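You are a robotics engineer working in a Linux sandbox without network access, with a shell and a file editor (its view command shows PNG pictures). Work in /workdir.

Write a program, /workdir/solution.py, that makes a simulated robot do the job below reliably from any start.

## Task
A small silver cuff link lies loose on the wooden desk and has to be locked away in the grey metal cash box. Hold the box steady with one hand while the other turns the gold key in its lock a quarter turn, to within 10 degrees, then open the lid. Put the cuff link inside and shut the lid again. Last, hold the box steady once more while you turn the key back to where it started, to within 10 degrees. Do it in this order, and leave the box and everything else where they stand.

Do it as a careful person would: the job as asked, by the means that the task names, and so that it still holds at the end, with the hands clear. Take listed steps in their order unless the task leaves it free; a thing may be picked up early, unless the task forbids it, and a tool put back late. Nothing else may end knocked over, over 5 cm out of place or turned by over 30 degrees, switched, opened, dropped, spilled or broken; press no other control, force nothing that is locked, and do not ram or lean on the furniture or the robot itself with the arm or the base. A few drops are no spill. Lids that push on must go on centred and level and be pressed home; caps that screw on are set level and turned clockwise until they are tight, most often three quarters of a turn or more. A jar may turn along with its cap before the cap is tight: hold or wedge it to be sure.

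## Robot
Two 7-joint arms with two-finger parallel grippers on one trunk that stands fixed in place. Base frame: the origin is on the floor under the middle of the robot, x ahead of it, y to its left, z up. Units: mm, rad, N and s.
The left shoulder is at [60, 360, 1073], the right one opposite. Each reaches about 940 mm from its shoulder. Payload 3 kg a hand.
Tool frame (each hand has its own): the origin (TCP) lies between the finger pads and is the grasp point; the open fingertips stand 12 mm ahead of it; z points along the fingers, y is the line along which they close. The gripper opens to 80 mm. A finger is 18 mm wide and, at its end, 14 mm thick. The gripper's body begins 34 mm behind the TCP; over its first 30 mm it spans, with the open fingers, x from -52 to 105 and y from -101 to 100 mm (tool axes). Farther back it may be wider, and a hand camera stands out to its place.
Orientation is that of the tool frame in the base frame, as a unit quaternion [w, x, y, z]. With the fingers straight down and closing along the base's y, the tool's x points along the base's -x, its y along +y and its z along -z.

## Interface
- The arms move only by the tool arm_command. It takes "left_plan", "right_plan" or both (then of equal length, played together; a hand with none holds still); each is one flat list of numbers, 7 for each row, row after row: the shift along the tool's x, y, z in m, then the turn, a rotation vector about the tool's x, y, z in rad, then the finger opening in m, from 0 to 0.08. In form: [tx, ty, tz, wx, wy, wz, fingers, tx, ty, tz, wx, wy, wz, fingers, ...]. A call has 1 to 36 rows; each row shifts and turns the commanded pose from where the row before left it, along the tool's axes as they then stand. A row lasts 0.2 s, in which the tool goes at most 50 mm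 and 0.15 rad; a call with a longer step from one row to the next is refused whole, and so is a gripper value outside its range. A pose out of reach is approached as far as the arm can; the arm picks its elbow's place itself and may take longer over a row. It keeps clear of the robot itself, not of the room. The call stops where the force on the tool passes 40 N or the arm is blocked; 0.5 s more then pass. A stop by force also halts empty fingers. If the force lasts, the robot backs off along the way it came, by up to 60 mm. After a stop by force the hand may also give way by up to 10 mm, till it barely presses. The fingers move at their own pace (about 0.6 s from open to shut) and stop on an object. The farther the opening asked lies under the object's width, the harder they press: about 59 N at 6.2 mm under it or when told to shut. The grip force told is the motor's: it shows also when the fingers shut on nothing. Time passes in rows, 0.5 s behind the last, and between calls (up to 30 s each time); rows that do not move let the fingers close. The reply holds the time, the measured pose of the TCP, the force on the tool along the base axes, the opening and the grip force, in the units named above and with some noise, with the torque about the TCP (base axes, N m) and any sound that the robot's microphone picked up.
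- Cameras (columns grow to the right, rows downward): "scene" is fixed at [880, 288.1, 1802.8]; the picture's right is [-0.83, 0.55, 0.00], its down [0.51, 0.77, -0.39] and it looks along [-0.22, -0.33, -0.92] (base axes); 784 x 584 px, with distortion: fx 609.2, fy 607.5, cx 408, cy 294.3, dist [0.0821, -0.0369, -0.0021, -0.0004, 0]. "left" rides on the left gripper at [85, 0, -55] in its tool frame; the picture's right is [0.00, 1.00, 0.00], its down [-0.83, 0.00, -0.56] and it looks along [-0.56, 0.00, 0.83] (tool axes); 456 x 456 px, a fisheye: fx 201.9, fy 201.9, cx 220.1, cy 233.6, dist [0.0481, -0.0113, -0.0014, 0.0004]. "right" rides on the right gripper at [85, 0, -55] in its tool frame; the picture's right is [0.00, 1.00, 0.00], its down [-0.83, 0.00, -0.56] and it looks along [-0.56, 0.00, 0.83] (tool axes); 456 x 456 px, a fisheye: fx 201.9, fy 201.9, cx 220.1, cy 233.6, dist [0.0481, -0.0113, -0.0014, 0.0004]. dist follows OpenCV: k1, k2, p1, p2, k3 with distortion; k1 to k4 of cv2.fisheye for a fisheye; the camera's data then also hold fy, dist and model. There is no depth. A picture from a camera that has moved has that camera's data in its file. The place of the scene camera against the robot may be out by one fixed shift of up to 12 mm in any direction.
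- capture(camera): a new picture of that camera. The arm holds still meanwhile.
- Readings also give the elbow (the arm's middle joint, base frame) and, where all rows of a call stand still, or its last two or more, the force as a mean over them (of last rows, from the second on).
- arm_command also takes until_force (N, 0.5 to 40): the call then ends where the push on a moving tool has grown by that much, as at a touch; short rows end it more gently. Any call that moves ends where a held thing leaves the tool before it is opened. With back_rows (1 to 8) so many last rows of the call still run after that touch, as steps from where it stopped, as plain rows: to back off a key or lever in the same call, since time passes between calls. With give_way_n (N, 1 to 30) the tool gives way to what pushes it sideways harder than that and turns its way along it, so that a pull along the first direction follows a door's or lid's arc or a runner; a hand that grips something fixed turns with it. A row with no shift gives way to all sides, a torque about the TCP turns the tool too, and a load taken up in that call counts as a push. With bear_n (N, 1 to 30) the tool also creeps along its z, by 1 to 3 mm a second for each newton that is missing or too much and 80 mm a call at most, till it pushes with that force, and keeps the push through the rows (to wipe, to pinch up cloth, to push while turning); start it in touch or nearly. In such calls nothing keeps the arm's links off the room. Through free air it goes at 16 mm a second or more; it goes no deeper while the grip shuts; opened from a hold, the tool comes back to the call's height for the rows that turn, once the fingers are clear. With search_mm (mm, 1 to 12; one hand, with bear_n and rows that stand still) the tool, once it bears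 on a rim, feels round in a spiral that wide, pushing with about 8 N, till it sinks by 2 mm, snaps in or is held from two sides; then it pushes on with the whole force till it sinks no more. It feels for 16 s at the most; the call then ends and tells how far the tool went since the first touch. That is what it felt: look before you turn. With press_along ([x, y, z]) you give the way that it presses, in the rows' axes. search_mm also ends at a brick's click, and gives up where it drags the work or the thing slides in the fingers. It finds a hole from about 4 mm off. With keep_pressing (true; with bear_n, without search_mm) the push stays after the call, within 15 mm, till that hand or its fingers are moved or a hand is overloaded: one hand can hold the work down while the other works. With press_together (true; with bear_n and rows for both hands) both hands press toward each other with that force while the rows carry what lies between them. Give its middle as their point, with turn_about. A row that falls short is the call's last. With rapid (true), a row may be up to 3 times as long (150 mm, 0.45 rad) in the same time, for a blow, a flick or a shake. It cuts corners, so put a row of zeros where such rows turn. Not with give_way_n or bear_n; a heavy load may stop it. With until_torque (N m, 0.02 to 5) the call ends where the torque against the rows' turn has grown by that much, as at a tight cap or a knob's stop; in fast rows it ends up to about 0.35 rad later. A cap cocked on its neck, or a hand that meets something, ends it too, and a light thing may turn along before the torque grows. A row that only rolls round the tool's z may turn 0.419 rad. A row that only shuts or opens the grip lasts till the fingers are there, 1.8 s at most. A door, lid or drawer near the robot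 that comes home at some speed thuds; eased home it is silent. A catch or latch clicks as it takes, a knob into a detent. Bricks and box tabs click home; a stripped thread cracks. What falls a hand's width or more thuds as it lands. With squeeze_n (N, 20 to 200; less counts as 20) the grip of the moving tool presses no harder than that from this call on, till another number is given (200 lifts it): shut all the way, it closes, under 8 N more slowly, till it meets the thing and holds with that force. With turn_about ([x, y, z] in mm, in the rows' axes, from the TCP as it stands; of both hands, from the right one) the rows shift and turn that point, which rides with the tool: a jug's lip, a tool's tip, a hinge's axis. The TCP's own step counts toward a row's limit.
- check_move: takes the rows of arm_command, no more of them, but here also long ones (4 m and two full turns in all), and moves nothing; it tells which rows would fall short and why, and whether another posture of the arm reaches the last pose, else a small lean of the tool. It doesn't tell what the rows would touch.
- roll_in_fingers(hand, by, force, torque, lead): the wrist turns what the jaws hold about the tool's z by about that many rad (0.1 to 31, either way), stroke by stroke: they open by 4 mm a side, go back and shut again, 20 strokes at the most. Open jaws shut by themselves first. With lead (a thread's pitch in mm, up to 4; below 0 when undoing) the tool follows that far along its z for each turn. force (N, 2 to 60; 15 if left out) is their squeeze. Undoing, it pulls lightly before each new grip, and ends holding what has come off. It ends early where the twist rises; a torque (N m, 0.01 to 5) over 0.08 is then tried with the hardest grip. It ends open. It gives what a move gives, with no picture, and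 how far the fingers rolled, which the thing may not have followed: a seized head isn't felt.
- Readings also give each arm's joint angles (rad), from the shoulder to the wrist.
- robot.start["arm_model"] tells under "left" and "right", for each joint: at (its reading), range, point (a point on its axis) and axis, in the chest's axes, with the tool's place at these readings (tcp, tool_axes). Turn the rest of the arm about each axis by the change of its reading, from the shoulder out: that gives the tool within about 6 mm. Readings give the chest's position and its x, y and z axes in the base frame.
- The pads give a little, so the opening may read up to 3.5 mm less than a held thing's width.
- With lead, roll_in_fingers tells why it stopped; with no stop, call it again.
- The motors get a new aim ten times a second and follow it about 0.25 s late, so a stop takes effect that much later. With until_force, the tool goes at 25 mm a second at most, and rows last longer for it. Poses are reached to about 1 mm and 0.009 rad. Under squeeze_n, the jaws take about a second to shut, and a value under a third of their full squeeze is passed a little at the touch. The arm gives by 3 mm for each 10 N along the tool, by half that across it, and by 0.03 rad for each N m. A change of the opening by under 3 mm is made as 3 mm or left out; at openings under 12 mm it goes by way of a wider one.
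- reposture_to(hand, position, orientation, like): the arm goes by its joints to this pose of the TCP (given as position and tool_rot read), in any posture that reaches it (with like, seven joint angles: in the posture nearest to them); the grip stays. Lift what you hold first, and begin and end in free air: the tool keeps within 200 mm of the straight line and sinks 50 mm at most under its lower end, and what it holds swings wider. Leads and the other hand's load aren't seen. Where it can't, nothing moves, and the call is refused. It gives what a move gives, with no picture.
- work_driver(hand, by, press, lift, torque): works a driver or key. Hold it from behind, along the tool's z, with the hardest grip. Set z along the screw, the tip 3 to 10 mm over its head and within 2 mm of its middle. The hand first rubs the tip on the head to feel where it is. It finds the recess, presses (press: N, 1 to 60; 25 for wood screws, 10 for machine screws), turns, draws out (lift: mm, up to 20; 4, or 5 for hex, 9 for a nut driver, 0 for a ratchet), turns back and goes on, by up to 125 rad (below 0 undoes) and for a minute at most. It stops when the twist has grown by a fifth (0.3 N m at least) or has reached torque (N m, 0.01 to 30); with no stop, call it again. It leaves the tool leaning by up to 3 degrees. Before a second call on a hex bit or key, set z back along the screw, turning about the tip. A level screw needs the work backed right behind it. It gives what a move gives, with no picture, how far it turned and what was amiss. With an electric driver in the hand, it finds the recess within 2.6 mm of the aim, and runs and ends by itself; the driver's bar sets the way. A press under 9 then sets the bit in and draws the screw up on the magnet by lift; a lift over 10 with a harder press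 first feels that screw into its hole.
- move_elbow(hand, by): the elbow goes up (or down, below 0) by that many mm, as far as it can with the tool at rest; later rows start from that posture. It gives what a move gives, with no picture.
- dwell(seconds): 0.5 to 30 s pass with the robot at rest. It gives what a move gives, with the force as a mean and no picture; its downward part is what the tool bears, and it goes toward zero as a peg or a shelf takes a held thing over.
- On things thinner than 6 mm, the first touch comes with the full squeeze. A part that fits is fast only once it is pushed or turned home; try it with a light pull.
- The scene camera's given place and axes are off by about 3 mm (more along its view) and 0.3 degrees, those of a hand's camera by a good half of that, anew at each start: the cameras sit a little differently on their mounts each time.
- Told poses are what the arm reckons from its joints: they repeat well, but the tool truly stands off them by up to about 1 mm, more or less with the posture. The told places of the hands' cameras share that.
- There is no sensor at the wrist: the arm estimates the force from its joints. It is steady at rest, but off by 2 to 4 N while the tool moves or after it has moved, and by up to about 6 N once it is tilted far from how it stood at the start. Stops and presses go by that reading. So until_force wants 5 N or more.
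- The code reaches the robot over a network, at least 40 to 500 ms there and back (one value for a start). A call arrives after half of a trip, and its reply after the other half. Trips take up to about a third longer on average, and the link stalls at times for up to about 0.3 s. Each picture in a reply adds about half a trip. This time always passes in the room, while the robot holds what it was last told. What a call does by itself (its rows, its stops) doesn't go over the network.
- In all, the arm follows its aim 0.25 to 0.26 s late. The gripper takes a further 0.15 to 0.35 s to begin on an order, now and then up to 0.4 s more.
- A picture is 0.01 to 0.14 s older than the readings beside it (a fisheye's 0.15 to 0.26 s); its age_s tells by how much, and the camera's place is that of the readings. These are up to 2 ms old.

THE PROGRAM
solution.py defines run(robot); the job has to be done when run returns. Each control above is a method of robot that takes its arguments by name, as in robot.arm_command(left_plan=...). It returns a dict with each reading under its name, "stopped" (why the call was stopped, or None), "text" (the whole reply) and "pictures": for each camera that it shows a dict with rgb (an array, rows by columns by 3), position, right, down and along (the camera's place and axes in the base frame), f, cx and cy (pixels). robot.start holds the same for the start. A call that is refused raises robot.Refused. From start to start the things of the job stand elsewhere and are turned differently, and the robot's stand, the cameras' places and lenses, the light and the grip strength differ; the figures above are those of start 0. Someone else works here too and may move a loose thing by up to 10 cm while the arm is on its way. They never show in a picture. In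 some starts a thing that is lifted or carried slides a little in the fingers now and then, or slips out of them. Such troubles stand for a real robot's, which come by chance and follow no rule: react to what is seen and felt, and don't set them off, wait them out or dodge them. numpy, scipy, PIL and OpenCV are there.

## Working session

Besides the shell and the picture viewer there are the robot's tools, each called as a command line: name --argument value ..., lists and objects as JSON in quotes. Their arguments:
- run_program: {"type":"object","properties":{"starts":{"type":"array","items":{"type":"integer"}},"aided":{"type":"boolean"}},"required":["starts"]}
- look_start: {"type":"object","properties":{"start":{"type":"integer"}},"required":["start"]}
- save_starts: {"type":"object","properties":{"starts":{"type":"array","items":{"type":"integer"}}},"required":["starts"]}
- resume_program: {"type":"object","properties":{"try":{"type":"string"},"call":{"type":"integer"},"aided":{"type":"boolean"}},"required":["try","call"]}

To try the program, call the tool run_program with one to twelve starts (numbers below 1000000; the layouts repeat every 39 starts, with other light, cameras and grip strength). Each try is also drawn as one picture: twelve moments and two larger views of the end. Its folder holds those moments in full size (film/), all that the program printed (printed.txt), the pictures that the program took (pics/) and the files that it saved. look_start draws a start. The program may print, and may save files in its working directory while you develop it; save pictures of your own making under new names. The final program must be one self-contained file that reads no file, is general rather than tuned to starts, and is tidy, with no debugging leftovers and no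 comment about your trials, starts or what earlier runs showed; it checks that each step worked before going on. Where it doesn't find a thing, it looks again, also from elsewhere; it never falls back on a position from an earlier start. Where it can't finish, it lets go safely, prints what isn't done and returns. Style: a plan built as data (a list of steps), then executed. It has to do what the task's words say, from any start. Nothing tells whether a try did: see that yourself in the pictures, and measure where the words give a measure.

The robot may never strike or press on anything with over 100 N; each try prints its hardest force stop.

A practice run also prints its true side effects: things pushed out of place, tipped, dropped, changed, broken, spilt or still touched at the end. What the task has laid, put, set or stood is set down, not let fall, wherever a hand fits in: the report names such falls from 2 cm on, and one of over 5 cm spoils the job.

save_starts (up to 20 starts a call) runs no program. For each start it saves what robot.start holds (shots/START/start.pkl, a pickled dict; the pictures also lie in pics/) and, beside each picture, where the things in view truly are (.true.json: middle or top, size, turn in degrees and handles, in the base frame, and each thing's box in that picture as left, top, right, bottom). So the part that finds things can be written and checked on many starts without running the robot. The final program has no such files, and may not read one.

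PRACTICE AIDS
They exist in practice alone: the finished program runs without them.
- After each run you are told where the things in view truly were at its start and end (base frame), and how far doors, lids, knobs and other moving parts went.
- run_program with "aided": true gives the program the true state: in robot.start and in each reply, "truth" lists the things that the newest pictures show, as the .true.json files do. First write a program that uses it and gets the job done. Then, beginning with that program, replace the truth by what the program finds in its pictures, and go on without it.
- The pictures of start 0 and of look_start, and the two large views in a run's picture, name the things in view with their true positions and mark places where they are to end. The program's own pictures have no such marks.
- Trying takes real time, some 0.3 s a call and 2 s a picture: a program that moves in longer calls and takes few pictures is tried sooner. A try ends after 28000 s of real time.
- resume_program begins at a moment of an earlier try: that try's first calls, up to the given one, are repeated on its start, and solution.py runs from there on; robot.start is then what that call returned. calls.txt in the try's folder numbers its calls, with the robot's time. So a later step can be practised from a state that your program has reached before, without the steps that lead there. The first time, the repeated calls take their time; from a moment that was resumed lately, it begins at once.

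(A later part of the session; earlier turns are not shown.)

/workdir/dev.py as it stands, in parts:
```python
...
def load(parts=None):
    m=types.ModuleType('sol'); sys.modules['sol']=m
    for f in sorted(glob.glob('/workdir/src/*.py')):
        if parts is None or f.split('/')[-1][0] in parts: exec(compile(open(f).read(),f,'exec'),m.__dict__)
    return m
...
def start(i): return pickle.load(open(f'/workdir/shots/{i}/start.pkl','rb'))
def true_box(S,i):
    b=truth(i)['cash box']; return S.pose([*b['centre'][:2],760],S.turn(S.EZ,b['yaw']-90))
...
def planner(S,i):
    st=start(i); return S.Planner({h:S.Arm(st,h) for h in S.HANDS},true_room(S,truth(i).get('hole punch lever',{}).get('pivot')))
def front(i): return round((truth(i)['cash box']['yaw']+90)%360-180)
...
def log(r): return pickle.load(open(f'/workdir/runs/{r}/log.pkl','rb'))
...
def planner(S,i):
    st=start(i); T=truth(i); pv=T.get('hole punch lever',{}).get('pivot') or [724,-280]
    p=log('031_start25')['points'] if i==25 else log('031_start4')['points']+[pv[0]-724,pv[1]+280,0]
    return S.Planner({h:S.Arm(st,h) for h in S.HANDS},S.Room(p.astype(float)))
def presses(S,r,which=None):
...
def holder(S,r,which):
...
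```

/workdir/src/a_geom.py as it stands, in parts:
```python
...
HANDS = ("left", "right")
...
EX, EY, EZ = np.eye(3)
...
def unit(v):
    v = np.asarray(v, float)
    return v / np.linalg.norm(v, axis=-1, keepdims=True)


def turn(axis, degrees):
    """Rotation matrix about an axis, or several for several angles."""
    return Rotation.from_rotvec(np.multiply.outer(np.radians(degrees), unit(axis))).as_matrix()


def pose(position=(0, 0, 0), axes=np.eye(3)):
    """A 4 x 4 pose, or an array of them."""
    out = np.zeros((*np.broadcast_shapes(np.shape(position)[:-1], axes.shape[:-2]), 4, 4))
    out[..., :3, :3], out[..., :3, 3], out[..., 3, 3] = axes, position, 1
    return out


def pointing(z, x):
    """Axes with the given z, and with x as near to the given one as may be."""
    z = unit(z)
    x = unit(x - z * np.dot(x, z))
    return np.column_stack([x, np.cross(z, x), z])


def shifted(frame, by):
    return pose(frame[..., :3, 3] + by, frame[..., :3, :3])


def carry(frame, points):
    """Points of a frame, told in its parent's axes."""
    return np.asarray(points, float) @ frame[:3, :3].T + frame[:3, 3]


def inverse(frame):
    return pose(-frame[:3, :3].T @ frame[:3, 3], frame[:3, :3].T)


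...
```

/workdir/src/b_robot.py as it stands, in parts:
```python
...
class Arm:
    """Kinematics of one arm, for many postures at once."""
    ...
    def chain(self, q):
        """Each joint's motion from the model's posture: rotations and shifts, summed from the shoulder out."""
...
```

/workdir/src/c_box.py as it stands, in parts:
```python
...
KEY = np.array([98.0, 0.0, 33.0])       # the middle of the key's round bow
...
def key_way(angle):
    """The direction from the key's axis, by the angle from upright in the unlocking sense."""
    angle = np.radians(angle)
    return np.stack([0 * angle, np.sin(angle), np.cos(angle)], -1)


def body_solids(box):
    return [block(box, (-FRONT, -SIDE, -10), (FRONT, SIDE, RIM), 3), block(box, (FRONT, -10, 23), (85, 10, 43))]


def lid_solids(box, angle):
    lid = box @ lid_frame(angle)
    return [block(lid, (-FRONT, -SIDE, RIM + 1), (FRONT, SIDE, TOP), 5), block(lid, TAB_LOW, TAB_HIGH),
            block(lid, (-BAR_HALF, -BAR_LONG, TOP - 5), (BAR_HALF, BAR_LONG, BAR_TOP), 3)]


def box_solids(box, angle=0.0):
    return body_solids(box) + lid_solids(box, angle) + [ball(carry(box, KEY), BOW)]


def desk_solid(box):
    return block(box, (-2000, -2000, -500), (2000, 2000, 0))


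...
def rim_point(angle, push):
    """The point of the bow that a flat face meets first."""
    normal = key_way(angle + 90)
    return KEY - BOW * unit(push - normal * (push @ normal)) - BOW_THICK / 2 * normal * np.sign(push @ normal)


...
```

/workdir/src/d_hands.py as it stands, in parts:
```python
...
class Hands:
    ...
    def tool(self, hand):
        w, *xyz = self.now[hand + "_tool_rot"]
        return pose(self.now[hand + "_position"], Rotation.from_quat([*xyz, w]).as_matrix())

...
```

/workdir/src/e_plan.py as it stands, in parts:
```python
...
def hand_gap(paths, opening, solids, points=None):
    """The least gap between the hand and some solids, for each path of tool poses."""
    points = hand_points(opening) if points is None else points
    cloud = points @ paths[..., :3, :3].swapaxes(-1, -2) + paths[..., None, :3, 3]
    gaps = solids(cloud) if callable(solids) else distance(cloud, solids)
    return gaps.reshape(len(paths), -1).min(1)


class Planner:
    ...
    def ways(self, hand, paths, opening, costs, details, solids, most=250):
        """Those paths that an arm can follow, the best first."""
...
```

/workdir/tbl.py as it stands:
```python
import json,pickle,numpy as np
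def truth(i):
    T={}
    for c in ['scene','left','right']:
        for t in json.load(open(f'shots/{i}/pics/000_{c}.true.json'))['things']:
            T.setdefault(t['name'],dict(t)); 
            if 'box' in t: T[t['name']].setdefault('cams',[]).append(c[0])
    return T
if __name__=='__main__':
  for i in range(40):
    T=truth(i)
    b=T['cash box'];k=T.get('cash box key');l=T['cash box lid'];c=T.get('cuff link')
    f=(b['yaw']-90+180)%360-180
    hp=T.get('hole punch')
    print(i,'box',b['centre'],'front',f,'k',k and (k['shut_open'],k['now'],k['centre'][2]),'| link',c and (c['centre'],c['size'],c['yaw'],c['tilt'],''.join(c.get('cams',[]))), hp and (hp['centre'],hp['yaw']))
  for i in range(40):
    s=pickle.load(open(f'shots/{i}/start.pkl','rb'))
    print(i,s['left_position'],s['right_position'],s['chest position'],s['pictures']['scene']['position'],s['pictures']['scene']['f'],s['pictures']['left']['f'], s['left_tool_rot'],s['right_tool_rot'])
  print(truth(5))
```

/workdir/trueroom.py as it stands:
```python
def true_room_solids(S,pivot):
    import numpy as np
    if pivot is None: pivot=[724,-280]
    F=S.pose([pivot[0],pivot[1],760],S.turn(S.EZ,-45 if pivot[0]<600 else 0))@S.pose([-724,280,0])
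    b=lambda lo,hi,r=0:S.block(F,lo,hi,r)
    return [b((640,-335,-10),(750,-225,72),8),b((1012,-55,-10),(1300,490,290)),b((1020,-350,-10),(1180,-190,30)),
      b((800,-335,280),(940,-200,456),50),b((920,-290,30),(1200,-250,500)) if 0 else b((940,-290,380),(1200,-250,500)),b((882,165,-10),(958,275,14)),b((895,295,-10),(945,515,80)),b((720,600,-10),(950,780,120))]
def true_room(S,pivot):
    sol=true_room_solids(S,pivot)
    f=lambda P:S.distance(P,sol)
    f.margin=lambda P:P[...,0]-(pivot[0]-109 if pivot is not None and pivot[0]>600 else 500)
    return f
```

```bash
cd /workdir; cat dev.py log.py build.py t_slide.py
```

```text
import glob,pickle,numpy as np,types,sys,time
def load(parts=None):
    m=types.ModuleType('sol'); sys.modules['sol']=m
    for f in sorted(glob.glob('/workdir/src/*.py')):
        if parts is None or f.split('/')[-1][0] in parts: exec(compile(open(f).read(),f,'exec'),m.__dict__)
    return m
from tbl import truth
def start(i): return pickle.load(open(f'/workdir/shots/{i}/start.pkl','rb'))
def true_box(S,i):
    b=truth(i)['cash box']; return S.pose([*b['centre'][:2],760],S.turn(S.EZ,b['yaw']-90))
from trueroom import *
def planner(S,i):
    st=start(i); return S.Planner({h:S.Arm(st,h) for h in S.HANDS},true_room(S,truth(i).get('hole punch lever',{}).get('pivot')))
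def front(i): return round((truth(i)['cash box']['yaw']+90)%360-180)
def shot_tool(S,shot,h):
    c,A,half,r=shot[2][13+16*(h=='right')]; return S.pose(c+11*A[:,2],A)
def calibrated(S,d):
    m={h:S.camera_mount([s[0] for s in d[h]],shot_tool(S,d[h][-1],h)) for h in S.HANDS}
    return (lambda shot,h:S.Picture(shot[0],shot_tool(S,shot,h)@m[h],shot[1])),m
def told(S,p,w=None): return S.Picture(p,S.told_frame(p),w if p['model']=='fisheye' else None)
def unpk(S,d):
    P=S.Picture.__new__(S.Picture); P.__dict__.update(d); P.rgb=np.float32(P.rgb); return P
def log(r): return pickle.load(open(f'/workdir/runs/{r}/log.pkl','rb'))
def job_planner(S,r):
    L=log(r); i=int(r.split('start')[1])%39; st=start(i)
    if 'arms' in L: st=L['arms']
    return S.Planner({h:S.Arm(st,h) for h in S.HANDS},S.Room(L['points'].astype(float))),L
def moves(r,lo=0,hi=9999,least=1.5):
    "calls in which the true box moved or a stop came"
    last=None
    for n,e in enumerate(log(r)['trace'],1):
        T={t['name']:t for t in e.get('truth',[])}; b=T.get('cash box')
        if b is None or 'left_position' not in e: continue
        p=np.array([*b['centre'][:2],2*b['yaw']]); d=0*p if last is None else p-last; last=p
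        if lo<=n<=hi and (np.abs(d).max()>=least or e.get('stopped') and 'limit' in e['stopped']):
            print(n,e['hand'][0],'<'.join(e['who'][:3]),'d',(d/[1,1,2]).astype(int).tolist(),'lid',T.get('cash box lid',{}).get('now'),'F',*[np.round(e[h+'_contact_force']).astype(int).tolist() for h in('left','right')],(e.get('stopped') or '')[:30])
def sweep(S,r,t0=0,t1=9999,below=25):
    P,L=job_planner(S,r); last={}
    for n,e in enumerate(L['trace'],1):
        if 'left_position' not in e: continue
        h=e['hand']; q=np.array(e[h+'_joint angles'])
        if h in last and t0<=e['t']<=t1 and np.abs(q-last[h]).max()>.02:
            Q=np.linspace(last[h],q,25); arm=P.arms[h]; g=P.gaps(h,Q,[]); c=P.room(arm.centres(Q))-arm.RADII; k=np.unravel_index(c.argmin(),c.shape)
            off=0 if e['like'] is None else np.abs(q-e['like']).max()
            if g.min()<below or off>.25: print(n,round(e['t']),h[0],e['who'][1:4:2],f'gap {g.min():.0f} ball{k[1]} {c.min():.0f} at',arm.centres(Q)[k].round(),f'off {off:.2f}',q.round(1),np.round(e[h+'_contact_force']))
        for h in S.HANDS: last[h]=np.array(e[h+'_joint angles'])

def planner(S,i):
    st=start(i); T=truth(i); pv=T.get('hole punch lever',{}).get('pivot') or [724,-280]
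    p=log('031_start25')['points'] if i==25 else log('031_start4')['points']+[pv[0]-724,pv[1]+280,0]
    return S.Planner({h:S.Arm(st,h) for h in S.HANDS},S.Room(p.astype(float)))
def presses(S,r,which=None):
    "per press: forces on the box (box frame) and the box's slip"
    T=[e for e in log(r)['trace'] if 'left_position' in e]; groups=[]; box=None; key=None
    for n,e in enumerate(T):
        tt={t['name']:t for t in e.get('truth',[])}
        if 'cash box' in tt: b=tt['cash box']; box=S.pose([*b['centre'][:2],760],S.turn(S.EZ,b['yaw']-90))
        key=tt.get('cash box key',{}).get('now',key); e['B']=box; e['key']=key
        if 'press' in e['who'] or 'pinch' in e['who']:
            if not groups or groups[-1][-1]!=n-1: groups.append([])
            groups[-1].append(n)
    for k,g in enumerate(groups):
        E=[T[n] for n in g]; hs=[e['hand'] for e in E]; kh=hs[-1]; hh=S.OTHER[kh]; B0=T[g[0]-1]['B']; R=B0[:3,:3]
        z=next(np.array(e[kh+'_contact_force']) for e in E if e['hand']==kh)
        F=lambda e,h,z:((z-np.array(e[h+'_contact_force']))@R).round().astype(int).tolist()
        D=lambda e:(lambda m:'%.0f,%.0f,%.1f'%(m[0,3],m[1,3],np.degrees(m[1,0])))(S.inverse(B0)@e['B'])
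        if which is None:
            e=max(E,key=lambda e:np.linalg.norm(z-np.array(e[kh+'_contact_force'])))
            print(k,'P' if 'pinch' in E[0]['who'] else 'p',F(e,kh,z),'hold',F(e,hh,0),'at',S.carry(S.inverse(B0),e[hh+'_position'])[:2].round(),'slip',D(E[-1]),f"key {E[0]['key']:.0f}>{E[-1]['key']:.0f}")
        elif k in which:
            for e in E: print('  ',e['hand'][0],F(e,kh,z),F(e,hh,0),D(e),e['key'],(e.get('stopped') or '')[:20])
def holder(S,r,which):
    "per call of a press: key force, holder's shift and twist, true slip"
    from scipy.spatial.transform import Rotation as Ro
    T=[e for e in log(r)['trace'] if 'left_position' in e]; groups=[]; box=None; key=None
    tool=lambda e,h:S.pose(e[h+'_position'],Ro.from_quat(np.roll(e[h+'_tool_rot'],-1)).as_matrix())
    for n,e in enumerate(T):
        tt={t['name']:t for t in e.get('truth',[])}
        if 'cash box' in tt: b=tt['cash box']; box=S.pose([*b['centre'][:2],760],S.turn(S.EZ,b['yaw']-90))
        key=tt.get('cash box key',{}).get('now',key); e['B']=box; e['key']=key
        if 'press' in e['who'] or 'pinch' in e['who']:
            if not groups or groups[-1][-1]!=n-1: groups.append([])
            groups[-1].append(n)
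    for k in which:
        g=groups[k]; E=[T[n] for n in g]; kh=E[-1]['hand']; hh=S.OTHER[kh]; B0=T[g[0]-1]['B']; R=B0[:3,:3]
        E=E[[e['hand'] for e in E].index(kh)+1:]; z=np.array(E[0][kh+'_contact_force']); H0=tool(E[0],hh); print(r,k)
        for e in E:
            m=S.inverse(B0)@e['B']; H=tool(e,hh)
            print('  ',((z-e[kh+'_contact_force'])@R).round().astype(int).tolist(),((H-H0)[:3,3]@R).round(1).tolist(),np.degrees(Ro.from_matrix(H[:3,:3]@H0[:3,:3].T).as_rotvec()@R).round(1).tolist(),'%.0f,%.0f,%.1f'%(m[0,3],m[1,3],np.degrees(m[1,0])),e['key'])
            if e['hand']==hh: break
def detail(S,r,which,every=1):
    "per call of a press: force, its line in the tool frame, and where the rim is in the tool frame"
    from scipy.spatial.transform import Rotation as Ro
    T=[e for e in log(r)['trace'] if 'left_position' in e]; groups=[]; box=None; key=None
    tool=lambda e,h:S.pose(e[h+'_position'],Ro.from_quat(np.roll(e[h+'_tool_rot'],-1)).as_matrix())
    for n,e in enumerate(T):
        tt={t['name']:t for t in e.get('truth',[])}
        if 'cash box' in tt: b=tt['cash box']; box=S.pose([*b['centre'][:2],760],S.turn(S.EZ,b['yaw']-90))
        if 'cash box key' in tt and box is not None: key=tt['cash box key']['now']; box=S.shifted(box,(tt['cash box key']['centre']-S.carry(box,S.KEY))*[1,1,0])
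        e['B']=box; e['key']=key
        if 'press' in e['who'] or 'pinch' in e['who']:
            if not groups or groups[-1][-1]!=n-1: groups.append([])
            groups[-1].append(n)
    for k in which:
        E=[T[n] for n in groups[k]]; kh=E[-1]['hand']; B0=E[0]['B']; R=B0[:3,:3]
        E=E[[e['hand'] for e in E].index(kh)+1:]; z=np.array(E[0][kh+'_contact_force']); zt=np.array(E[0][kh+'_ft_torque'])
        H=S.inverse(B0)@tool(E[0],kh); print(r,k,'axes',H[:3,:3].T.round(2).tolist())
        top=max(range(len(E)),key=lambda i:np.linalg.norm(z-E[i][kh+'_contact_force']))
        for e in E[:top+1][::-1][::every][::-1]:
            W=tool(e,kh); H=S.inverse(e['B'])@W; F=(z-e[kh+'_contact_force']); M=(zt-e[kh+'_ft_torque'])*1000
            pts=S.carry(H,S.hand_points(80)); I=np.eye(4)
            ends=S.carry(S.inverse(H),[S.KEY+11*S.key_way(e['key']),S.KEY-11*S.key_way(e['key'])])
            print('  F',(F@R).round().astype(int).tolist(),'Ft',(F@W[:3,:3]).round().astype(int).tolist(),'Mt',(M@W[:3,:3]/100).round().astype(int).tolist(),'ends',ends.round().astype(int).tolist(),'desk %.0f box %.0f'%(pts[:,2].min(),S.distance(pts,S.body_solids(I)+S.lid_solids(I,0)).min()),e['key'])
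import pickle,time
def T(now): return {t['name']:t for t in now.get('truth',[])}
LOG={'pics':[],'keys':[],'lids':[],'links':[],'inside':[]}; TR={}; J=[]
def tr(job):
    TR.update(T(job.hands.now)); return TR
def tbox(job):
    b=tr(job).get('cash box'); return None if b is None else pose([*b['centre'][:2],760],turn(EZ,b['yaw']-90))
def berr(job):
    t=tbox(job)
    if t is None: return ''
    m=inverse(t)@job.box; e=(m[0,3],m[1,3],np.degrees(np.arctan2(m[1,0],m[0,0])))
    return "(%.0f,%.0f,%.0f)"%e if np.abs(e).max()>2.5 else ''
def tv(job,n): return tr(job).get(n,{}).get('now')
def pk(P): return dict(P.__dict__,rgb=np.uint8(P.rgb))
def say(*a): print(*a,end='|')
def wrap(cls,name,after=None,before=None):
    f=getattr(cls,name)
    def g(s,*a,**k):
        if before: before(s,*a)
        r=f(s,*a,**k)
        if after: after(s,r,*a)
        return r
    setattr(cls,name,g)
def fwrap(name,after):
    f=globals()[name]
    def g(*a):
        r=f(*a); after(r,*a); return r
    globals()[name]=g
def sname(k):
    d=k.detail
    if d.push is None: return f'{k.hand[0]}P{d.rolls[0]}>{d.rolls[1]}={d.end:.0f}'
    return f'{k.hand[0]}{d.kinds[1][0][0].upper()}{np.degrees(np.arctan2(d.push[1],d.push[2]))%360:.0f}={d.end:.0f}'
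LAST={}
for n in ('fit_key','fit_box','fit_lid'): fwrap(n,lambda r,*a,n=n:LAST.update({n:(r,a)}))
def a_key(s,r,*a):
    s.hands.rest('left',1); (_,scores,_),(pics,box)=LAST['fit_key']; k=tv(s,'cash box key')
    LOG['keys'].append(dict(pics=[pk(p) for p in pics],box=box,tbox=tbox(s),key=k,fit=LAST['fit_box'][0][1],score=scores.max()))
    say(f"k{r if r is None else round(r)}/{k if k is None else round(k)}"+(f" s{scores.max():.2f}" if r is None or scores.max()<.5 else '')+(berr(s) if r is not None else ''))
def a_lid(s,r,*a):
    s.hands.rest('left',1); LOG['lids'].append(dict(pics=[pk(p) for p in LAST['fit_lid'][1][0]],box=s.box,lid=tv(s,'cash box lid'))); say(f"lid{r:.0f}/{tv(s,'cash box lid')}"+berr(s))
def lerr(s,p):
    c=tr(s).get('cuff link',{}).get('centre'); return '%.0f,%.0f'%tuple(p[:2]-(c[:2] if c else 0))
def a_spots(s,r,pics,centre,half,step):
    s.hands.rest('left',1); LOG['links'].append(dict(pics=[pk(p) for p in pics],box=s.box,centre=centre,half=half,step=step,true=tr(s).get('cuff link')))
    say(f'L{len(pics)}',*[f'{100*x[0]:.0f}@{lerr(s,x[1])}' for x in r[:1]],*[f'{100*x[0]:.0f}' for x in r[1:2]])
wrap(Job,'read_key',a_key); wrap(Job,'read_lid',a_lid); wrap(Job,'spots',a_spots)
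wrap(Job,'pinch',before=lambda s,w:say(sname(w))); wrap(Job,'press',before=lambda s,w:say(sname(w)))
wrap(Job,'steady',before=lambda s,w:say('h'))
wrap(Job,'haul',lambda s,r,*a:LOG['inside'].append(dict(pic=pk(s.picture(s.place.hand)),box=s.box,true=(s.hands.rest('left',1),tr(s).get('cuff link'))[1])))
fwrap('link_inside',lambda r,*a:say(f'in{int(r)}'))
wrap(Hands,'grip',lambda s,r,h,o,*a:o==0 and say(f'w{r:.0f}'))
_room=Room.__init__
def _ri(s,p): LOG['points']=np.float32(p); _room(s,p)
Room.__init__=_ri
wrap(Planner,'lid_and_link',lambda s,r,*a:r[0] and say(f"{r[0].hand[0]}{ {8:'H',70:'T',None:'K'}[r[0].detail.width]}{r[1]:.0f} {r[2].hand[0]}"))
wrap(Job,'haul',before=lambda s,r:say(f"top{r.path[:,2,3].max()-760:.0f}"))
_att=attempt
def attempt(job,step):
    try: return _att(job,step) if step.what not in SKIP else True
    finally:
        LOG['job']={k:v for k,v in job.__dict__.items() if k in ('box','mounts','scene_shift','key','lid','link')}; LOG['truth']=dict(TR)
        say(f"[{job.hands.now['t']:.0f}s]") if step.what in ('turn the key a quarter turn','shut the lid','clear the hands') else 0; pickle.dump(LOG,open('log.pkl','wb'))
SKIP=[]
LOG['trace']=[]; LOG['routes']=[]
class Spy:
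    def __init__(s,r): s.r=r
    def __getattr__(s,n):
        f=getattr(s.r,n)
        if n not in('arm_command','reposture_to','capture'): return f
        def g(**k):
            import sys
            o=f(**k); who=[]; fr=sys._getframe(1)
            while fr:
                if fr.f_code.co_name not in('g','send','<genexpr>','<listcomp>'): who.append(fr.f_code.co_name)
                fr=fr.f_back
            LOG['trace'].append(dict(call=n,who=who[:4],hand=k.get('hand') or k.get('camera') or ('left' if 'left_plan' in k else 'right'),like=k.get('like'),**{a:b for a,b in o.items() if a not in('pictures','text')}))
            return o
        return g
_ji=Job.__init__
def _jinit(s,robot): _ji(s,Spy(robot)); LOG['arms']={k:v for k,v in robot.start.items() if k!='pictures'}
Job.__init__=_jinit
wrap(Planner,'route',lambda s,r,*a:r is None and LOG['routes'].append(a))
LOG['arms']=None
import glob,sys
parts=sys.argv[2] if len(sys.argv)>2 else None
s=''.join(open(f).read() for f in sorted(glob.glob('/workdir/src/*.py')) if parts is None or f.split('/')[-1][0] in parts)
if len(sys.argv)>1 and sys.argv[1]!='-':
    for f in sys.argv[1].split(','): s+='\n\n'+open(f).read()
open('/workdir/solution.py','w').write(s); print(len(s.split('\n')),'lines')
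from dev import *
from scipy.spatial.transform import Rotation as Ro
S=load()
tool=lambda e,h:S.pose(e[h+'_position'],Ro.from_quat(np.roll(e[h+'_tool_rot'],-1)).as_matrix())
for r in sorted(sum((glob.glob(f'runs/{a}_*') for a in sys.argv[1:]),[])):
    r=r[5:]; T=[e for e in log(r)['trace'] if 'left_position' in e]; groups=[]; box=None; key=None; out=[]
    names=[x for x in open(f'runs/{r}/printed.txt').read().split('|') if len(x)>4 and x[0] in 'lr' and x[1] in 'EBFP' and '=' in x and '>' not in x]
    for n,e in enumerate(T):
        tt={t['name']:t for t in e.get('truth',[])}
        if 'cash box' in tt: b=tt['cash box']; box=S.pose([*b['centre'][:2],760],S.turn(S.EZ,b['yaw']-90))
        key=tt.get('cash box key',{}).get('now',key); e['B']=box; e['key']=key
        if 'press' in e['who']:
            if not groups or groups[-1][-1]!=n-1: groups.append([])
            groups[-1].append(n)
    last=None
    for g,nm in zip(groups,names):
        E=[T[n] for n in g]; kh=E[-1]['hand']; hh=S.OTHER[kh]; B=E[0]['B']
        E=E[[e['hand'] for e in E].index(kh)+1:]; E=[e for e in E if 'bear' not in e['who'] and e['hand']==kh][:-2]
        a=float(nm[2:nm.index('=')]); push=B[:3,:3]@S.key_way(a); W=tool(E[0],kh)
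        c=S.carry(S.inverse(W),S.carry(B,S.KEY)); c=np.array([0,47*np.sign(c[1]),8])
        d=np.array([S.carry(tool(e,kh),c)-S.carry(W,c) for e in E]); side=np.cross(push,B[:3,0]); H=np.array([np.subtract(e[hh+'_position'],E[0][hh+'_position']) for e in E])
        m=lambda v:v[np.abs(v).argmax()]
        if nm[:4]!=last: out.append(f"{nm[1:5]}:{m(d@side):.0f},{m(d@B[:3,0]):.0f} h{np.hypot(*H.T[:2]).max():.1f},{H[:,2].max():.1f}")
        last=nm[:4]
    print(r[4:],*out,sep=' | ')
```

```bash
cd /workdir; ls runs | tail -8; cat runs/034_start14/printed.txt | cut -c1-1500; python3 -c "
from dev import *
S=load()
presses(S,'034_start14')
"; python3 t_slide.py 034
```

```text
033_start6
033_start9
034_start12
034_start14
034_start22
034_start27
034_start34
034_start9
L5 42@-7,1 13|L5 30@-5,-7 14|L3 34@-2,-1 2|kNone/0 s0.27|k0/0|h|lF138=38|k11/8|lB149=50|k54/56|h|lB164=65|k76/76|lE193=93|k87/88|[428s]|rH57 l|w7|lid57/55.7|top94|L1 44@0,4|w17|lid0/-0.0|[533s]|k87/88|h|lP322=61|k86/87|Trying to turn the key back: no arm reaches the key
Trying to turn the key back: no arm reaches the key
Trying to turn the key back: no arm reaches the key
Trying to turn the key back: no arm reaches the key
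[662s]|Not done: turn the key back; clear the hands
0 p [-7, 27, -21] hold [7, -13, -30] at [25. 39.] slip 0,0,0.0 key 0>8
1 p [-4, 26, -26] hold [2, -8, -27] at [26. 39.] slip 0,0,0.0 key 8>56
2 p [-2, 20, -30] hold [-2, -4, -27] at [-27.  40.] slip 0,0,0.0 key 56>76
3 p [-8, -1, -36] hold [1, 2, -25] at [-27.  40.] slip 0,0,0.0 key 76>88
4 p [-1, -7, 20] hold [9, 5, -34] at [-30.  38.] slip -4,-4,-4.0 key 88>87
start12 | B126:-3,-1 h0.6,0.2 | E148:-2,-2 h0.4,0.2 | E174:-2,-1 h0.1,0.2 | E149:-2,-1 h0.2,0.1 | E170:-2,-1 h0.0,0.0 | E150:1,-1 h0.2,0.2
start14 | F138:-9,-3 h0.1,0.0 | B149:-5,-1 h0.1,0.0 | B164:-2,1 h0.1,0.0 | E193:-2,-2 h0.1,0.0 | P322:3,-3 h5.1,2.8
start22 | E158:-4,-1 h0.1,0.0 | E195:-3,-1 h0.0,0.0
start27
start34 | B155:-3,-2 h0.0,0.0 | E186:-4,-1 h0.1,0.0 | B143:2,0 h0.2,0.0 | E251:-1,1 h1.6,0.2
start9 | B145:-1,-1 h0.1,0.0 | E168:-2,-1 h0.2,0.2 | E198:-2,-1 h0.2,0.0
```

```bash
cd /workdir; python3 -c "
from dev import *
S=load()
holder(S,'034_start14',[4])
T=[e for e in log('034_start14')['trace'] if 'left_position' in e]
for e in T[-22:]: print(round(e['t']),e['hand'][0],e['who'][:3],np.round(e['left_contact_force']),np.round(e['right_contact_force']),e.get('stopped'))
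"; cat t_reach.py
```

```text
034_start14 4
   [0, 0, 0] [0.0, 0.0, 0.0] [0.0, 0.0, 0.0] 0,0,0.0 87.9
   [-1, 1, 0] [0.0, 0.0, 0.0] [0.0, 0.0, 0.0] 0,0,0.0 87.9
   [0, -5, 4] [-0.0, 0.1, 0.0] [0.0, 0.0, 0.0] 0,0,0.0 87.9
   [-1, -3, 8] [-0.0, 0.1, 0.0] [0.0, 0.0, 0.0] 0,0,0.0 87.9
   [-2, -8, 11] [-0.1, 0.1, 0.0] [0.1, 0.2, -0.2] 0,0,-1.0 87.9
   [-2, -5, 15] [-0.2, -0.1, 0.0] [-0.1, 0.3, -0.2] 0,0,-1.0 87.9
   [-1, -6, 16] [-0.6, -0.3, 0.2] [-0.0, 0.3, -0.3] -1,-0,-1.0 87.8
   [-2, -6, 17] [-1.3, -0.6, 0.3] [0.0, 0.3, -0.4] -1,-0,-1.0 87.8
   [-1, -7, 18] [-1.9, -1.3, 0.6] [0.0, 0.3, -0.4] -2,-2,-2.0 87.7
   [-1, -9, 18] [-2.6, -1.7, 1.4] [0.0, 0.3, -0.4] -2,-2,-2.0 87.7
   [-1, -5, 19] [-3.2, -1.6, 2.0] [0.0, 0.4, -0.5] -3,-2,-2.0 87.6
   [0, -8, 19] [-3.7, -2.9, 2.4] [-0.0, 0.4, -0.5] -4,-4,-3.0 87.5
   [-1, -7, 20] [-4.0, -3.1, 2.8] [-0.1, 0.2, -0.6] -4,-5,-3.0 87.3
   [-1, 1, 0] [-0.3, -2.4, 0.0] [0.1, 0.4, -0.4] -4,-4,-4.0 87.3
   [-1, 2, 0] [-0.0, -2.4, 0.0] [0.1, 0.4, -0.4] -4,-4,-4.0 87.3
   [0, 1, 0] [-0.1, -2.4, -0.1] [0.1, 0.2, -0.4] -4,-4,-4.0 87.3
616 l ['move', 'go', 'press'] [ 1. -2.  2.] [ 1.  0. 13.] None
619 l ['reposture', 'travel', 'approach'] [ 2. -2.  2.] [ 1.  0. 13.] None
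621 l ['reposture', 'travel', 'approach'] [ 0. -1.  0.] [ 1.  0. 13.] None
623 l ['reposture', 'travel', 'approach'] [ 2. -2.  0.] [ 1.  1. 12.] None
625 l ['reposture', 'travel', 'approach'] [ 1. -0.  1.] [ 0.  0. 13.] None
626 l ['rest', 'shot', 'picture'] [ 0. -0.  1.] [ 1.  0. 13.] None
628 l ['reposture', 'travel', 'approach'] [ 0. -1. -0.] [ 0.  0. 13.] None
630 l ['reposture', 'travel', 'approach'] [ 1. -1.  1.] [ 0.  1. 13.] None
632 l ['reposture', 'travel', 'approach'] [ 1. -2.  1.] [ 0.  1. 13.] None
632 l ['rest', 'shot', 'picture'] [ 1. -2.  1.] [ 0.  1. 13.] None
634 l ['rest', 'a_key', 'turn_key'] [ 1. -1.  1.] [ 0.  1. 13.] None
638 r ['move', 'nudge', 'bear'] [ 1. -2.  0.] [ 2. -1.  8.] None
638 r ['move', 'nudge', 'bear'] [ 1. -2.  1.] [3. 1. 4.] None
639 r ['move', 'nudge', 'bear'] [ 1. -2.  1.] [-2. -2.  3.] None
640 r ['move', 'nudge', 'bear'] [ 1. -2.  1.] [1. 0. 3.] None
641 r ['move', 'nudge', 'release'] [ 1. -2.  0.] [-0. -1. -3.] None
643 r ['move', 'release', 'back_off'] [ 1. -1.  1.] [ 1.  0. -2.] None
654 l ['reposture', 'travel', 'park'] [ 0. -0.  2.] [ 0. -1. -2.] None
656 l ['reposture', 'travel', 'park'] [-1.  1.  0.] [ 1.  0. -2.] None
658 r ['reposture', 'travel', 'park'] [-1.  1. -0.] [-1.  0. -2.] None
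660 r ['reposture', 'travel', 'park'] [-2.  1.  1.] [-1.  1. -2.] None
662 r ['reposture', 'travel', 'park'] [-1.  1.  1.] [-1. -0. -1.] None
from dev import *
S=load(); np.set_printoptions(suppress=True); globals().update({k:v for k,v in S.__dict__.items() if k[0]!='_' and k not in('load','start','log')})
here=np.eye(4); sol=body_solids(here)+lid_solids(here,0)+[desk_solid(here)]
FACES=[(np.array(n)*[1,s,1],np.array(m)*[1,s,1],c) for s in(-1,1) for n,m,c in [(EZ,(0,47,12),'E'),(EY,(0,54,6),'O'),(-EY,(0,40,6),'I'),(EX,(9,47,6),'X'),(-EX,(-9,47,6),'X')]]
def cands(eq,side,sense):
    out=[]; info=[]; angle=eq-sense*25
    for tilt in (-24,-16,-8,0,6,13,20,28):
        push=key_way(eq+side)*np.cos(np.radians(tilt))-EX*np.sin(np.radians(tilt))
        for off in (0,4.5):
            begin=rim_point(angle,push)+off*unit(EX-push*push[0]); depth=(KEY-begin)@push+1
            for normal,middle,c in FACES:
                A=np.array([turn(push,spin) for spin in range(0,360,5)])@pointing(push,EX)@pointing(normal,EX+EY+EZ*(abs(normal[0])>0)*9-EY).T
                for axes in A[A[:,2,2]<.1]:
                    tool=pose(begin-axes@middle,axes); out.append([shifted(tool,-4*push),shifted(tool,depth*push)]); info.append((c,tilt))
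    out=np.array(out); ok=hand_gap(out,80,sol)>1.5
    return out[ok],[x for x,o in zip(info,ok) if o]
import os
if not os.path.exists('v/C.pkl'):
    C={}
    for eq in range(-50,131,10):
        r=[cands(eq,s,1) for s in (90,270)]; C[eq]=(np.vstack([x[0] for x in r]),sum([x[1] for x in r],[]))
    pickle.dump(C,open('v/C.pkl','wb'))
C=pickle.load(open('v/C.pkl','rb'))
def slack(arm,goals):
    centre=carry(inverse(arm.tool),arm.points[4]); offset=arm.shoulder-goals[...,:3,3]-goals[...,:3,2]*centre[2]
    axial=(offset*goals[...,:3,2]).sum(-1); radial=np.sqrt(np.maximum((offset**2).sum(-1)-axial**2,0))-np.hypot(*centre[:2])
    return 717-np.hypot(axial,radial)
S.Arm.STRAIGHT=.5
print('eq  ',*[f'{e:6}' for e in C])
for i in map(int,sys.argv[1:]):
    P=planner(S,i); B=true_box(S,i)
    for h in HANDS:
        o=f'{i:2} {h[0]}'; n=0
        for eq,(c,info) in C.items():
            s=slack(P.arms[h],B@c).min(1); k=np.flatnonzero(s>0); cost=np.array([abs(t-2) for _,t in info])
            w=P.ways(h,B@c[k],80,cost[k]*9,k,box_solids(B)+[desk_solid(B)],400) if len(k) else []
            o+=f' {info[w[0].detail][0]+str(info[w[0].detail][1]):>6}' if w else f' {"(%.0f)"%s.max():>6}'; n+=s.max()>-25
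        if n: print(o,flush=True)
```

```bash
cd /workdir; python3 -c "
from dev import *
S=load()
T=[e for e in log('034_start14')['trace'] if 'left_position' in e]
for e in T:
  if 590<e['t']<617: 
    tt={t['name']:t for t in e.get('truth',[])}
    print(round(e['t'],1),e['hand'][0],e['who'][:3],np.round(e['left_position'],1),np.round(e['left_contact_force']),np.round(e['right_position'],1),np.round(e['right_contact_force']),tt.get('cash box',{}).get('centre'),e.get('stopped'))
"; cat runs/034_start14/*.txt | grep -i -n "force" | head
```

```text
590.3 r ['move', 'nudge', 'bear'] [884.4 112.9 851.1] [ 1. -1.  2.] [817.  -14.7 857.4] [ 3. -2. 27.] [865.0, -6.0, 787.0] None
591.1 r ['move', 'nudge', 'bear'] [884.4 112.9 851. ] [ 1. -1.  2.] [817.  -14.7 857.4] [ 6. -2. 28.] [865.0, -6.0, 787.0] None
594.0 l ['move', 'go', 'press'] [906.6  90.6 827. ] [ 1. -2.  1.] [817.  -14.7 857.4] [ 6. -2. 28.] [865.0, -6.0, 787.0] None
595.4 l ['move', 'go', 'press'] [910.4  86.  824.7] [ 0. -2.  2.] [817.  -14.7 857.4] [ 6. -2. 28.] [865.0, -6.0, 787.0] None
596.5 l ['move', 'nudge', 'press'] [911.2  85.6 826.7] [ 2. -1.  1.] [817.  -14.7 857.4] [ 6. -1. 28.] [865.0, -6.0, 787.0] None
597.5 l ['move', 'nudge', 'press'] [911.7  85.5 826.9] [-4.  1. -2.] [816.9 -14.7 857.4] [ 6. -1. 28.] [865.0, -6.0, 787.0] None
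598.6 l ['move', 'nudge', 'press'] [911.4  85.7 827.3] [-2.  1. -7.] [816.9 -14.7 857.4] [ 5. -2. 28.] [865.0, -6.0, 787.0] None
599.7 l ['move', 'nudge', 'press'] [911.8  85.2 827.3] [-6.  3. -9.] [816.9 -14.8 857.4] [ 4. -4. 28.] [865.0, -6.0, 787.0] None
600.8 l ['move', 'nudge', 'press'] [911.5  85.2 827.8] [ -3.   2. -14.] [817.  -14.9 857.4] [ 3. -4. 28.] [865.0, -6.0, 787.0] None
601.8 l ['move', 'nudge', 'press'] [911.8  85.  828.6] [ -5.   2. -15.] [817.  -15.4 857.6] [ 2. -5. 29.] [865.0, -7.0, 787.0] None
602.9 l ['move', 'nudge', 'press'] [912.3  84.  830. ] [ -4.   3. -16.] [817.1 -16.1 857.7] [ 0. -6. 31.] [865.0, -7.0, 787.0] None
603.9 l ['move', 'nudge', 'press'] [913.5  82.6 831.3] [ -6.   2. -16.] [817.5 -16.9 858. ] [ 2. -6. 31.] [866.0, -9.0, 788.0] None
605.0 l ['move', 'nudge', 'press'] [914.2  81.9 833.4] [ -7.   2. -17.] [817.6 -17.7 858.8] [ 1. -6. 32.] [866.0, -9.0, 789.0] None
606.0 l ['move', 'nudge', 'press'] [914.5  81.2 835.7] [ -4.   1. -18.] [817.3 -18.3 859.4] [-1. -8. 33.] [866.0, -10.0, 790.0] None
607.1 l ['move', 'nudge', 'press'] [916.7  80.  837.7] [ -6.   1. -18.] [818.3 -19.2 859.8] [ 2. -9. 34.] [867.0, -11.0, 790.0] None
608.1 l ['move', 'nudge', 'press'] [917.3  79.4 839.3] [ -6.   2. -19.] [818.4 -19.6 860.2] [  1. -10.  34.] [868.0, -11.0, 791.0] None
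609.6 l ['move', 'nudge', 'bear'] [921.9  79.6 854.2] [ 2. -1.  2.] [819.1 -15.9 857.4] [-1. -1.  0.] [867.0, -11.0, 787.0] stopped in row 2 (right hand): the force on the tool passed its limit at 119 N (the readings are from after the stop); the commanded pose is now the measured one
611.2 l ['move', 'nudge', 'press'] [920.3  80.5 851.2] [ 2. -2.  2.] [819.2 -15.6 857.4] [-0. -2.  0.] [867.0, -11.0, 787.0] None
612.3 r ['move', 'nudge', 'bear'] [920.   80.7 851.9] [ 1. -2.  2.] [819.2 -15.7 857.3] [-3. -1.  8.] [867.0, -11.0, 787.0] None
613.3 r ['move', 'nudge', 'bear'] [919.8  80.7 851.8] [ 1. -2.  2.] [819.2 -15.7 857.3] [-2. -0. 12.] [867.0, -11.0, 787.0] None
614.2 r ['move', 'nudge', 'bear'] [919.9  80.7 851.9] [ 1. -2.  2.] [819.2 -15.7 857.3] [ 1.  0. 12.] [867.0, -11.0, 787.0] None
616.4 l ['move', 'go', 'press'] [884.2 113.1 850.8] [ 1. -2.  2.] [819.2 -15.7 857.3] [ 1.  0. 13.] [867.0, -11.0, 787.0] None
```

```bash
cd /workdir; python3 -c "
from dev import *
S=load()
st=start(14); a=S.Arm(st,'left')
print(np.array(st['arm_model']['left']['range']).round(2).tolist())
for q4 in (0,.1,.2,.3,.4,.5,.55,.61,.7,.8):
    q=a.EASY.copy(); q[3]=q4; c=a.chain(q[None]); w=c[4][0][0]@a.points[4]+c[4][1][0]; s=a.points[1]
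    print(q4, np.linalg.norm(w-s).round(1))
print(a.points.round(0).tolist(), a.tool[:3,3])
for i in (5,10,27,14,16,34,7,20,33): 
    b=true_box(S,i); print(i,front(i),b[:2,3],S.carry(b,S.KEY).round())
"; time python3 t_reach.py 14 16 5 10 27
```

```text
[[-2.86, 2.86], [-1.73, 1.73], [-2.86, 2.86], [0.1, 3.04], [-2.86, 2.86], [-0.58, 3.12], [-3.65, 2.08]]
0 700.0
0.1 707.4
0.2 713.0
0.3 716.9
0.4 719.0
0.5 719.3
0.55 718.7
0.61 717.5
0.7 714.5
0.8 709.5
[[60.0, 360.0, 1073.0], [60.0, 360.0, 1073.0], [-69.0, 367.0, 1362.0], [6.0, 356.0, 1395.0], [395.0, 303.0, 1393.0], [395.0, 303.0, 1393.0], [482.0, 292.0, 1286.0]] [ 481.7  291.9 1186.1]
5 -25 [741.  14.] [830. -27. 793.]
10 -7 [713.   4.] [810.  -8. 793.]
27 12 [791.  97.] [887. 117. 793.]
14 68 [866.  -5.] [903.  86. 793.]
16 20 [750.  73.] [842. 107. 793.]
34 39 [733.  40.] [809. 102. 793.]
7 77 [742.  19.] [764. 114. 793.]
20 80 [761. -65.] [778.  32. 793.]
33 81 [857. -64.] [872.  33. 793.]
eq      -50    -40    -30    -20    -10      0     10     20     30     40     50     60     70     80     90    100    110    120    130
14 l   (-7)     E6    E13  (-12)  (-72)  (-37)  (-21)     I0    X28    (5)    X13     O0     O0  (-31)  (-28)   (-3)  (-56)  (-28)   (-7)
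16 l     E6     E6    E13  (-53)  (-27)   (-5)     I0  (-11)   (-9)   (-5)     O0     O0     O0   (-9)     E0  (-10)  (-18)   (-1)     E6
 5 r     I0     I0   (-4)  (-15)     O0     O0  (-28)     E6     E6     E6     E0  (-13)  (-24)   (-1)  (-11)  (-37)  (-27)     O0     I0
10 l  (-31)  (-33)  (-57)  (-53)  (-39)  (-28)  (-36)  (-49)  (-39)  (-49)  (-44)  (-43)  (-41)  (-27)  (-21)  (-34)  (-45)  (-37)  (-31)
10 r   (-5)     I6  (-11)  (-11)   (-3)   (-3)  (-22)     E6     E6     E6     E0  (-16)  (-17)  (-12)  (-11)  (-27)  (-65)  (-16)   (-5)
real	0m3.597s
user	0m3.304s
sys	0m0.363s
```

```bash
cd /workdir; cat t_key.py; cat > t_reach2.py <<'E'
from dev import *
S=load(); np.set_printoptions(suppress=True); globals().update({k:v for k,v in S.__dict__.items() if k[0]!='_' and k not in('load','start','log')})
here=np.eye(4); sol=body_solids(here)+lid_solids(here,0)+[desk_solid(here)]
FACES=[(np.array(n)*[1,s,1],np.array(m)*[1,s,1],c) for s in(-1,1) for n,m,c in [(EZ,(0,47,12),'E'),(EY,(0,54,8),'B'),(-EY,(0,40,8),'P'),(EX,(9,47,8),'F'),(-EX,(-9,47,8),'F')]]
def cands(eq,side,sense):
    out=[]; info=[]; angle=eq-sense*25
    for tilt in (-24,-16,-8,0,6,13,20):
        push=key_way(eq+side)*np.cos(np.radians(tilt))-EX*np.sin(np.radians(tilt))
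        for off in (-3,0,3):
            begin=rim_point(angle,push)+off*unit(EX-push*push[0]); depth=(KEY-begin)@push-1
            for normal,middle,c in FACES:
                A=np.array([turn(push,spin) for spin in range(0,360,5)])@pointing(push,EX)@pointing(normal,np.roll(normal,1)).T
                A=A[A[:,2,2]<.1]; tool=pose(begin-A@middle,A); out+=list(np.stack([shifted(tool,-3*push),shifted(tool,depth*push)],1)); info+=[(c,tilt,off)]*len(A)
    out=np.array(out); ok=hand_gap(out,80,sol)>1.5
    return out[ok],[x for x,o in zip(info,ok) if o]
import os
sense=int(sys.argv[1]); f=f'v/C{sense}.pkl'
if not os.path.exists(f): pickle.dump({d:cands(d-90,90,sense) for d in range(0,360,10)},open(f,'wb'))
C=pickle.load(open(f,'rb'))
def slack(arm,goals):
    centre=carry(inverse(arm.tool),arm.points[4]); offset=arm.shoulder-goals[...,:3,3]-goals[...,:3,2]*centre[2]
    axial=(offset*goals[...,:3,2]).sum(-1); radial=np.sqrt(np.maximum((offset**2).sum(-1)-axial**2,0))-np.hypot(*centre[:2])
    return 717-np.hypot(axial,radial)
for i in map(int,sys.argv[2:]):
    P=planner(S,i); B=true_box(S,i)
    for h in HANDS:
        o=[]
        for d,(c,info) in C.items():
            if not len(c): continue
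            s=slack(P.arms[h],B@c).min(1); k=np.flatnonzero(s>0); cost=np.array([abs(t-2) for _,t,_ in info]); r=''
            for face in 'EBPF':
                kk=[j for j in k if info[j][0]==face]
                w=P.ways(h,B@c[kk],80,cost[kk]*9,kk,box_solids(B)+[desk_solid(B)],200) if len(kk) else []
                if w: r+=face+'%d'%info[w[0].detail][1]+'[%.0f]'%s[w[0].detail]
            if r or s.max()>-10: o.append(f'{d}(eq{(d-90+50)%180-50}):'+(r or '(%.0f)'%s.max()))
        if o: print(i,h[0],*o,flush=True)
E
time python3 t_reach2.py -1 14 16 5 10;  python3 t_reach2.py 1 14 16 5 10
```

```text
from dev import *
S=load()
for i in map(int,sys.argv[1:]):
    P=planner(S,i); B=true_box(S,i); t=time.time(); out=f'{i:2} x{B[0,3]:.0f} f{front(i):4}'
    for a,g in ((0,90),(90,0)):
        s=np.sign(g-a); h=None; out+=' ||'
        for n in range(9):
            k,h=P.key(B,a,g,h)
            if k is None: out+=' NONE'; break
            d=k.detail; H=S.inverse(B)@h.path[-1]
            if d.push is None: out+=f' {k.hand[0]}P{d.rolls[0]}>{d.rolls[1]}l{d.rolls[2]}{"io"[d.rolls[3]>0]}'
            else:
                n=d.path[1][:3,:3].T@d.push; mid=d.path[1][:3,:3].T@(S.KEY-d.path[1][:3,3])
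                out+=f' {k.hand[0]}{d.kinds[1][0][0].upper()}{np.degrees(np.arctan2(d.push[1],d.push[2]))%360:.0f}t{-np.degrees(np.arcsin(d.push[0])):.0f}T{100*S.press_aim(a,s,d.push)[1]:.0f}'
            out+=f'={d.end:.0f}'; a=d.end
            if s*(a-g)>=-3: break
    print(out,f'{time.time()-t:.0f}s',flush=True)
14 l 130(eq40):(1) 150(eq60):(-4) 160(eq70):B0[5] 220(eq-50):(-7) 230(eq-40):E6[4] 240(eq-30):E6[11] 250(eq-20):E13[20] 280(eq10):B0[3] 300(eq30):(-3) 310(eq40):(-3) 320(eq50):P0[9] 330(eq60):P13[5]
16 l 140(eq50):(-4) 150(eq60):B6[5] 160(eq70):B0[18] 190(eq100):E6[2] 210(eq120):(-4) 220(eq-50):E6[21] 230(eq-40):E6[27] 240(eq-30):E6[33] 250(eq-20):E13[21] 270(eq0):B6[4] 280(eq10):B0[15] 290(eq20):P6[0] 300(eq30):P6[5] 310(eq40):P0[7] 320(eq50):P0[18]
5 r 40(eq-50):(-2) 120(eq30):E13[21] 130(eq40):E6[28] 140(eq50):E6[17] 150(eq60):(-2) 170(eq80):E6[11] 200(eq110):B6[31] 210(eq120):B6[22] 220(eq-50):B0[13] 230(eq-40):(-5) 250(eq-20):P0[6] 260(eq-10):(-2)
10 r 120(eq30):(-9) 130(eq40):E6[9] 140(eq50):E6[3] 150(eq60):(-9) 170(eq80):(-4) 200(eq110):(-3) 210(eq120):(-6) 220(eq-50):(-7)
14 l 110(eq20):P0[6] 120(eq30):(-2) 130(eq40):F6[1] 140(eq50):F6[9] 150(eq60):B6[8] 160(eq70):B0[2] 190(eq100):E6[3] 220(eq-50):(-4) 230(eq-40):E6[8] 240(eq-30):E13[11] 320(eq50):(-8)
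16 l 100(eq10):P0[2] 110(eq20):P0[3] 130(eq40):(-3) 140(eq50):B0[11] 150(eq60):B6[14] 160(eq70):B6[20] 180(eq90):(-7) 190(eq100):E6[12] 210(eq120):E6[4] 220(eq-50):E6[18] 230(eq-40):E6[27] 240(eq-30):E13[13] 320(eq50):(-6)
5 r 40(eq-50):P0[23] 50(eq-40):P0[8] 60(eq-30):(-1) 80(eq-10):B0[14] 90(eq0):(-3) 110(eq20):E13[25] 120(eq30):E6[36] 130(eq40):E6[23] 140(eq50):E6[17] 170(eq80):(-1) 200(eq110):B0[25] 210(eq120):B0[5] 220(eq-50):(-3)
10 r 40(eq-50):P6[4] 50(eq-40):P6[7] 60(eq-30):(-8) 70(eq-20):(-9) 80(eq-10):(-1) 90(eq0):(-8) 110(eq20):(-2) 120(eq30):E6[18] 130(eq40):E6[14] 140(eq50):E6[10] 200(eq110):(-3)
real	0m41.184s
user	0m52.645s
sys	0m8.461s
```

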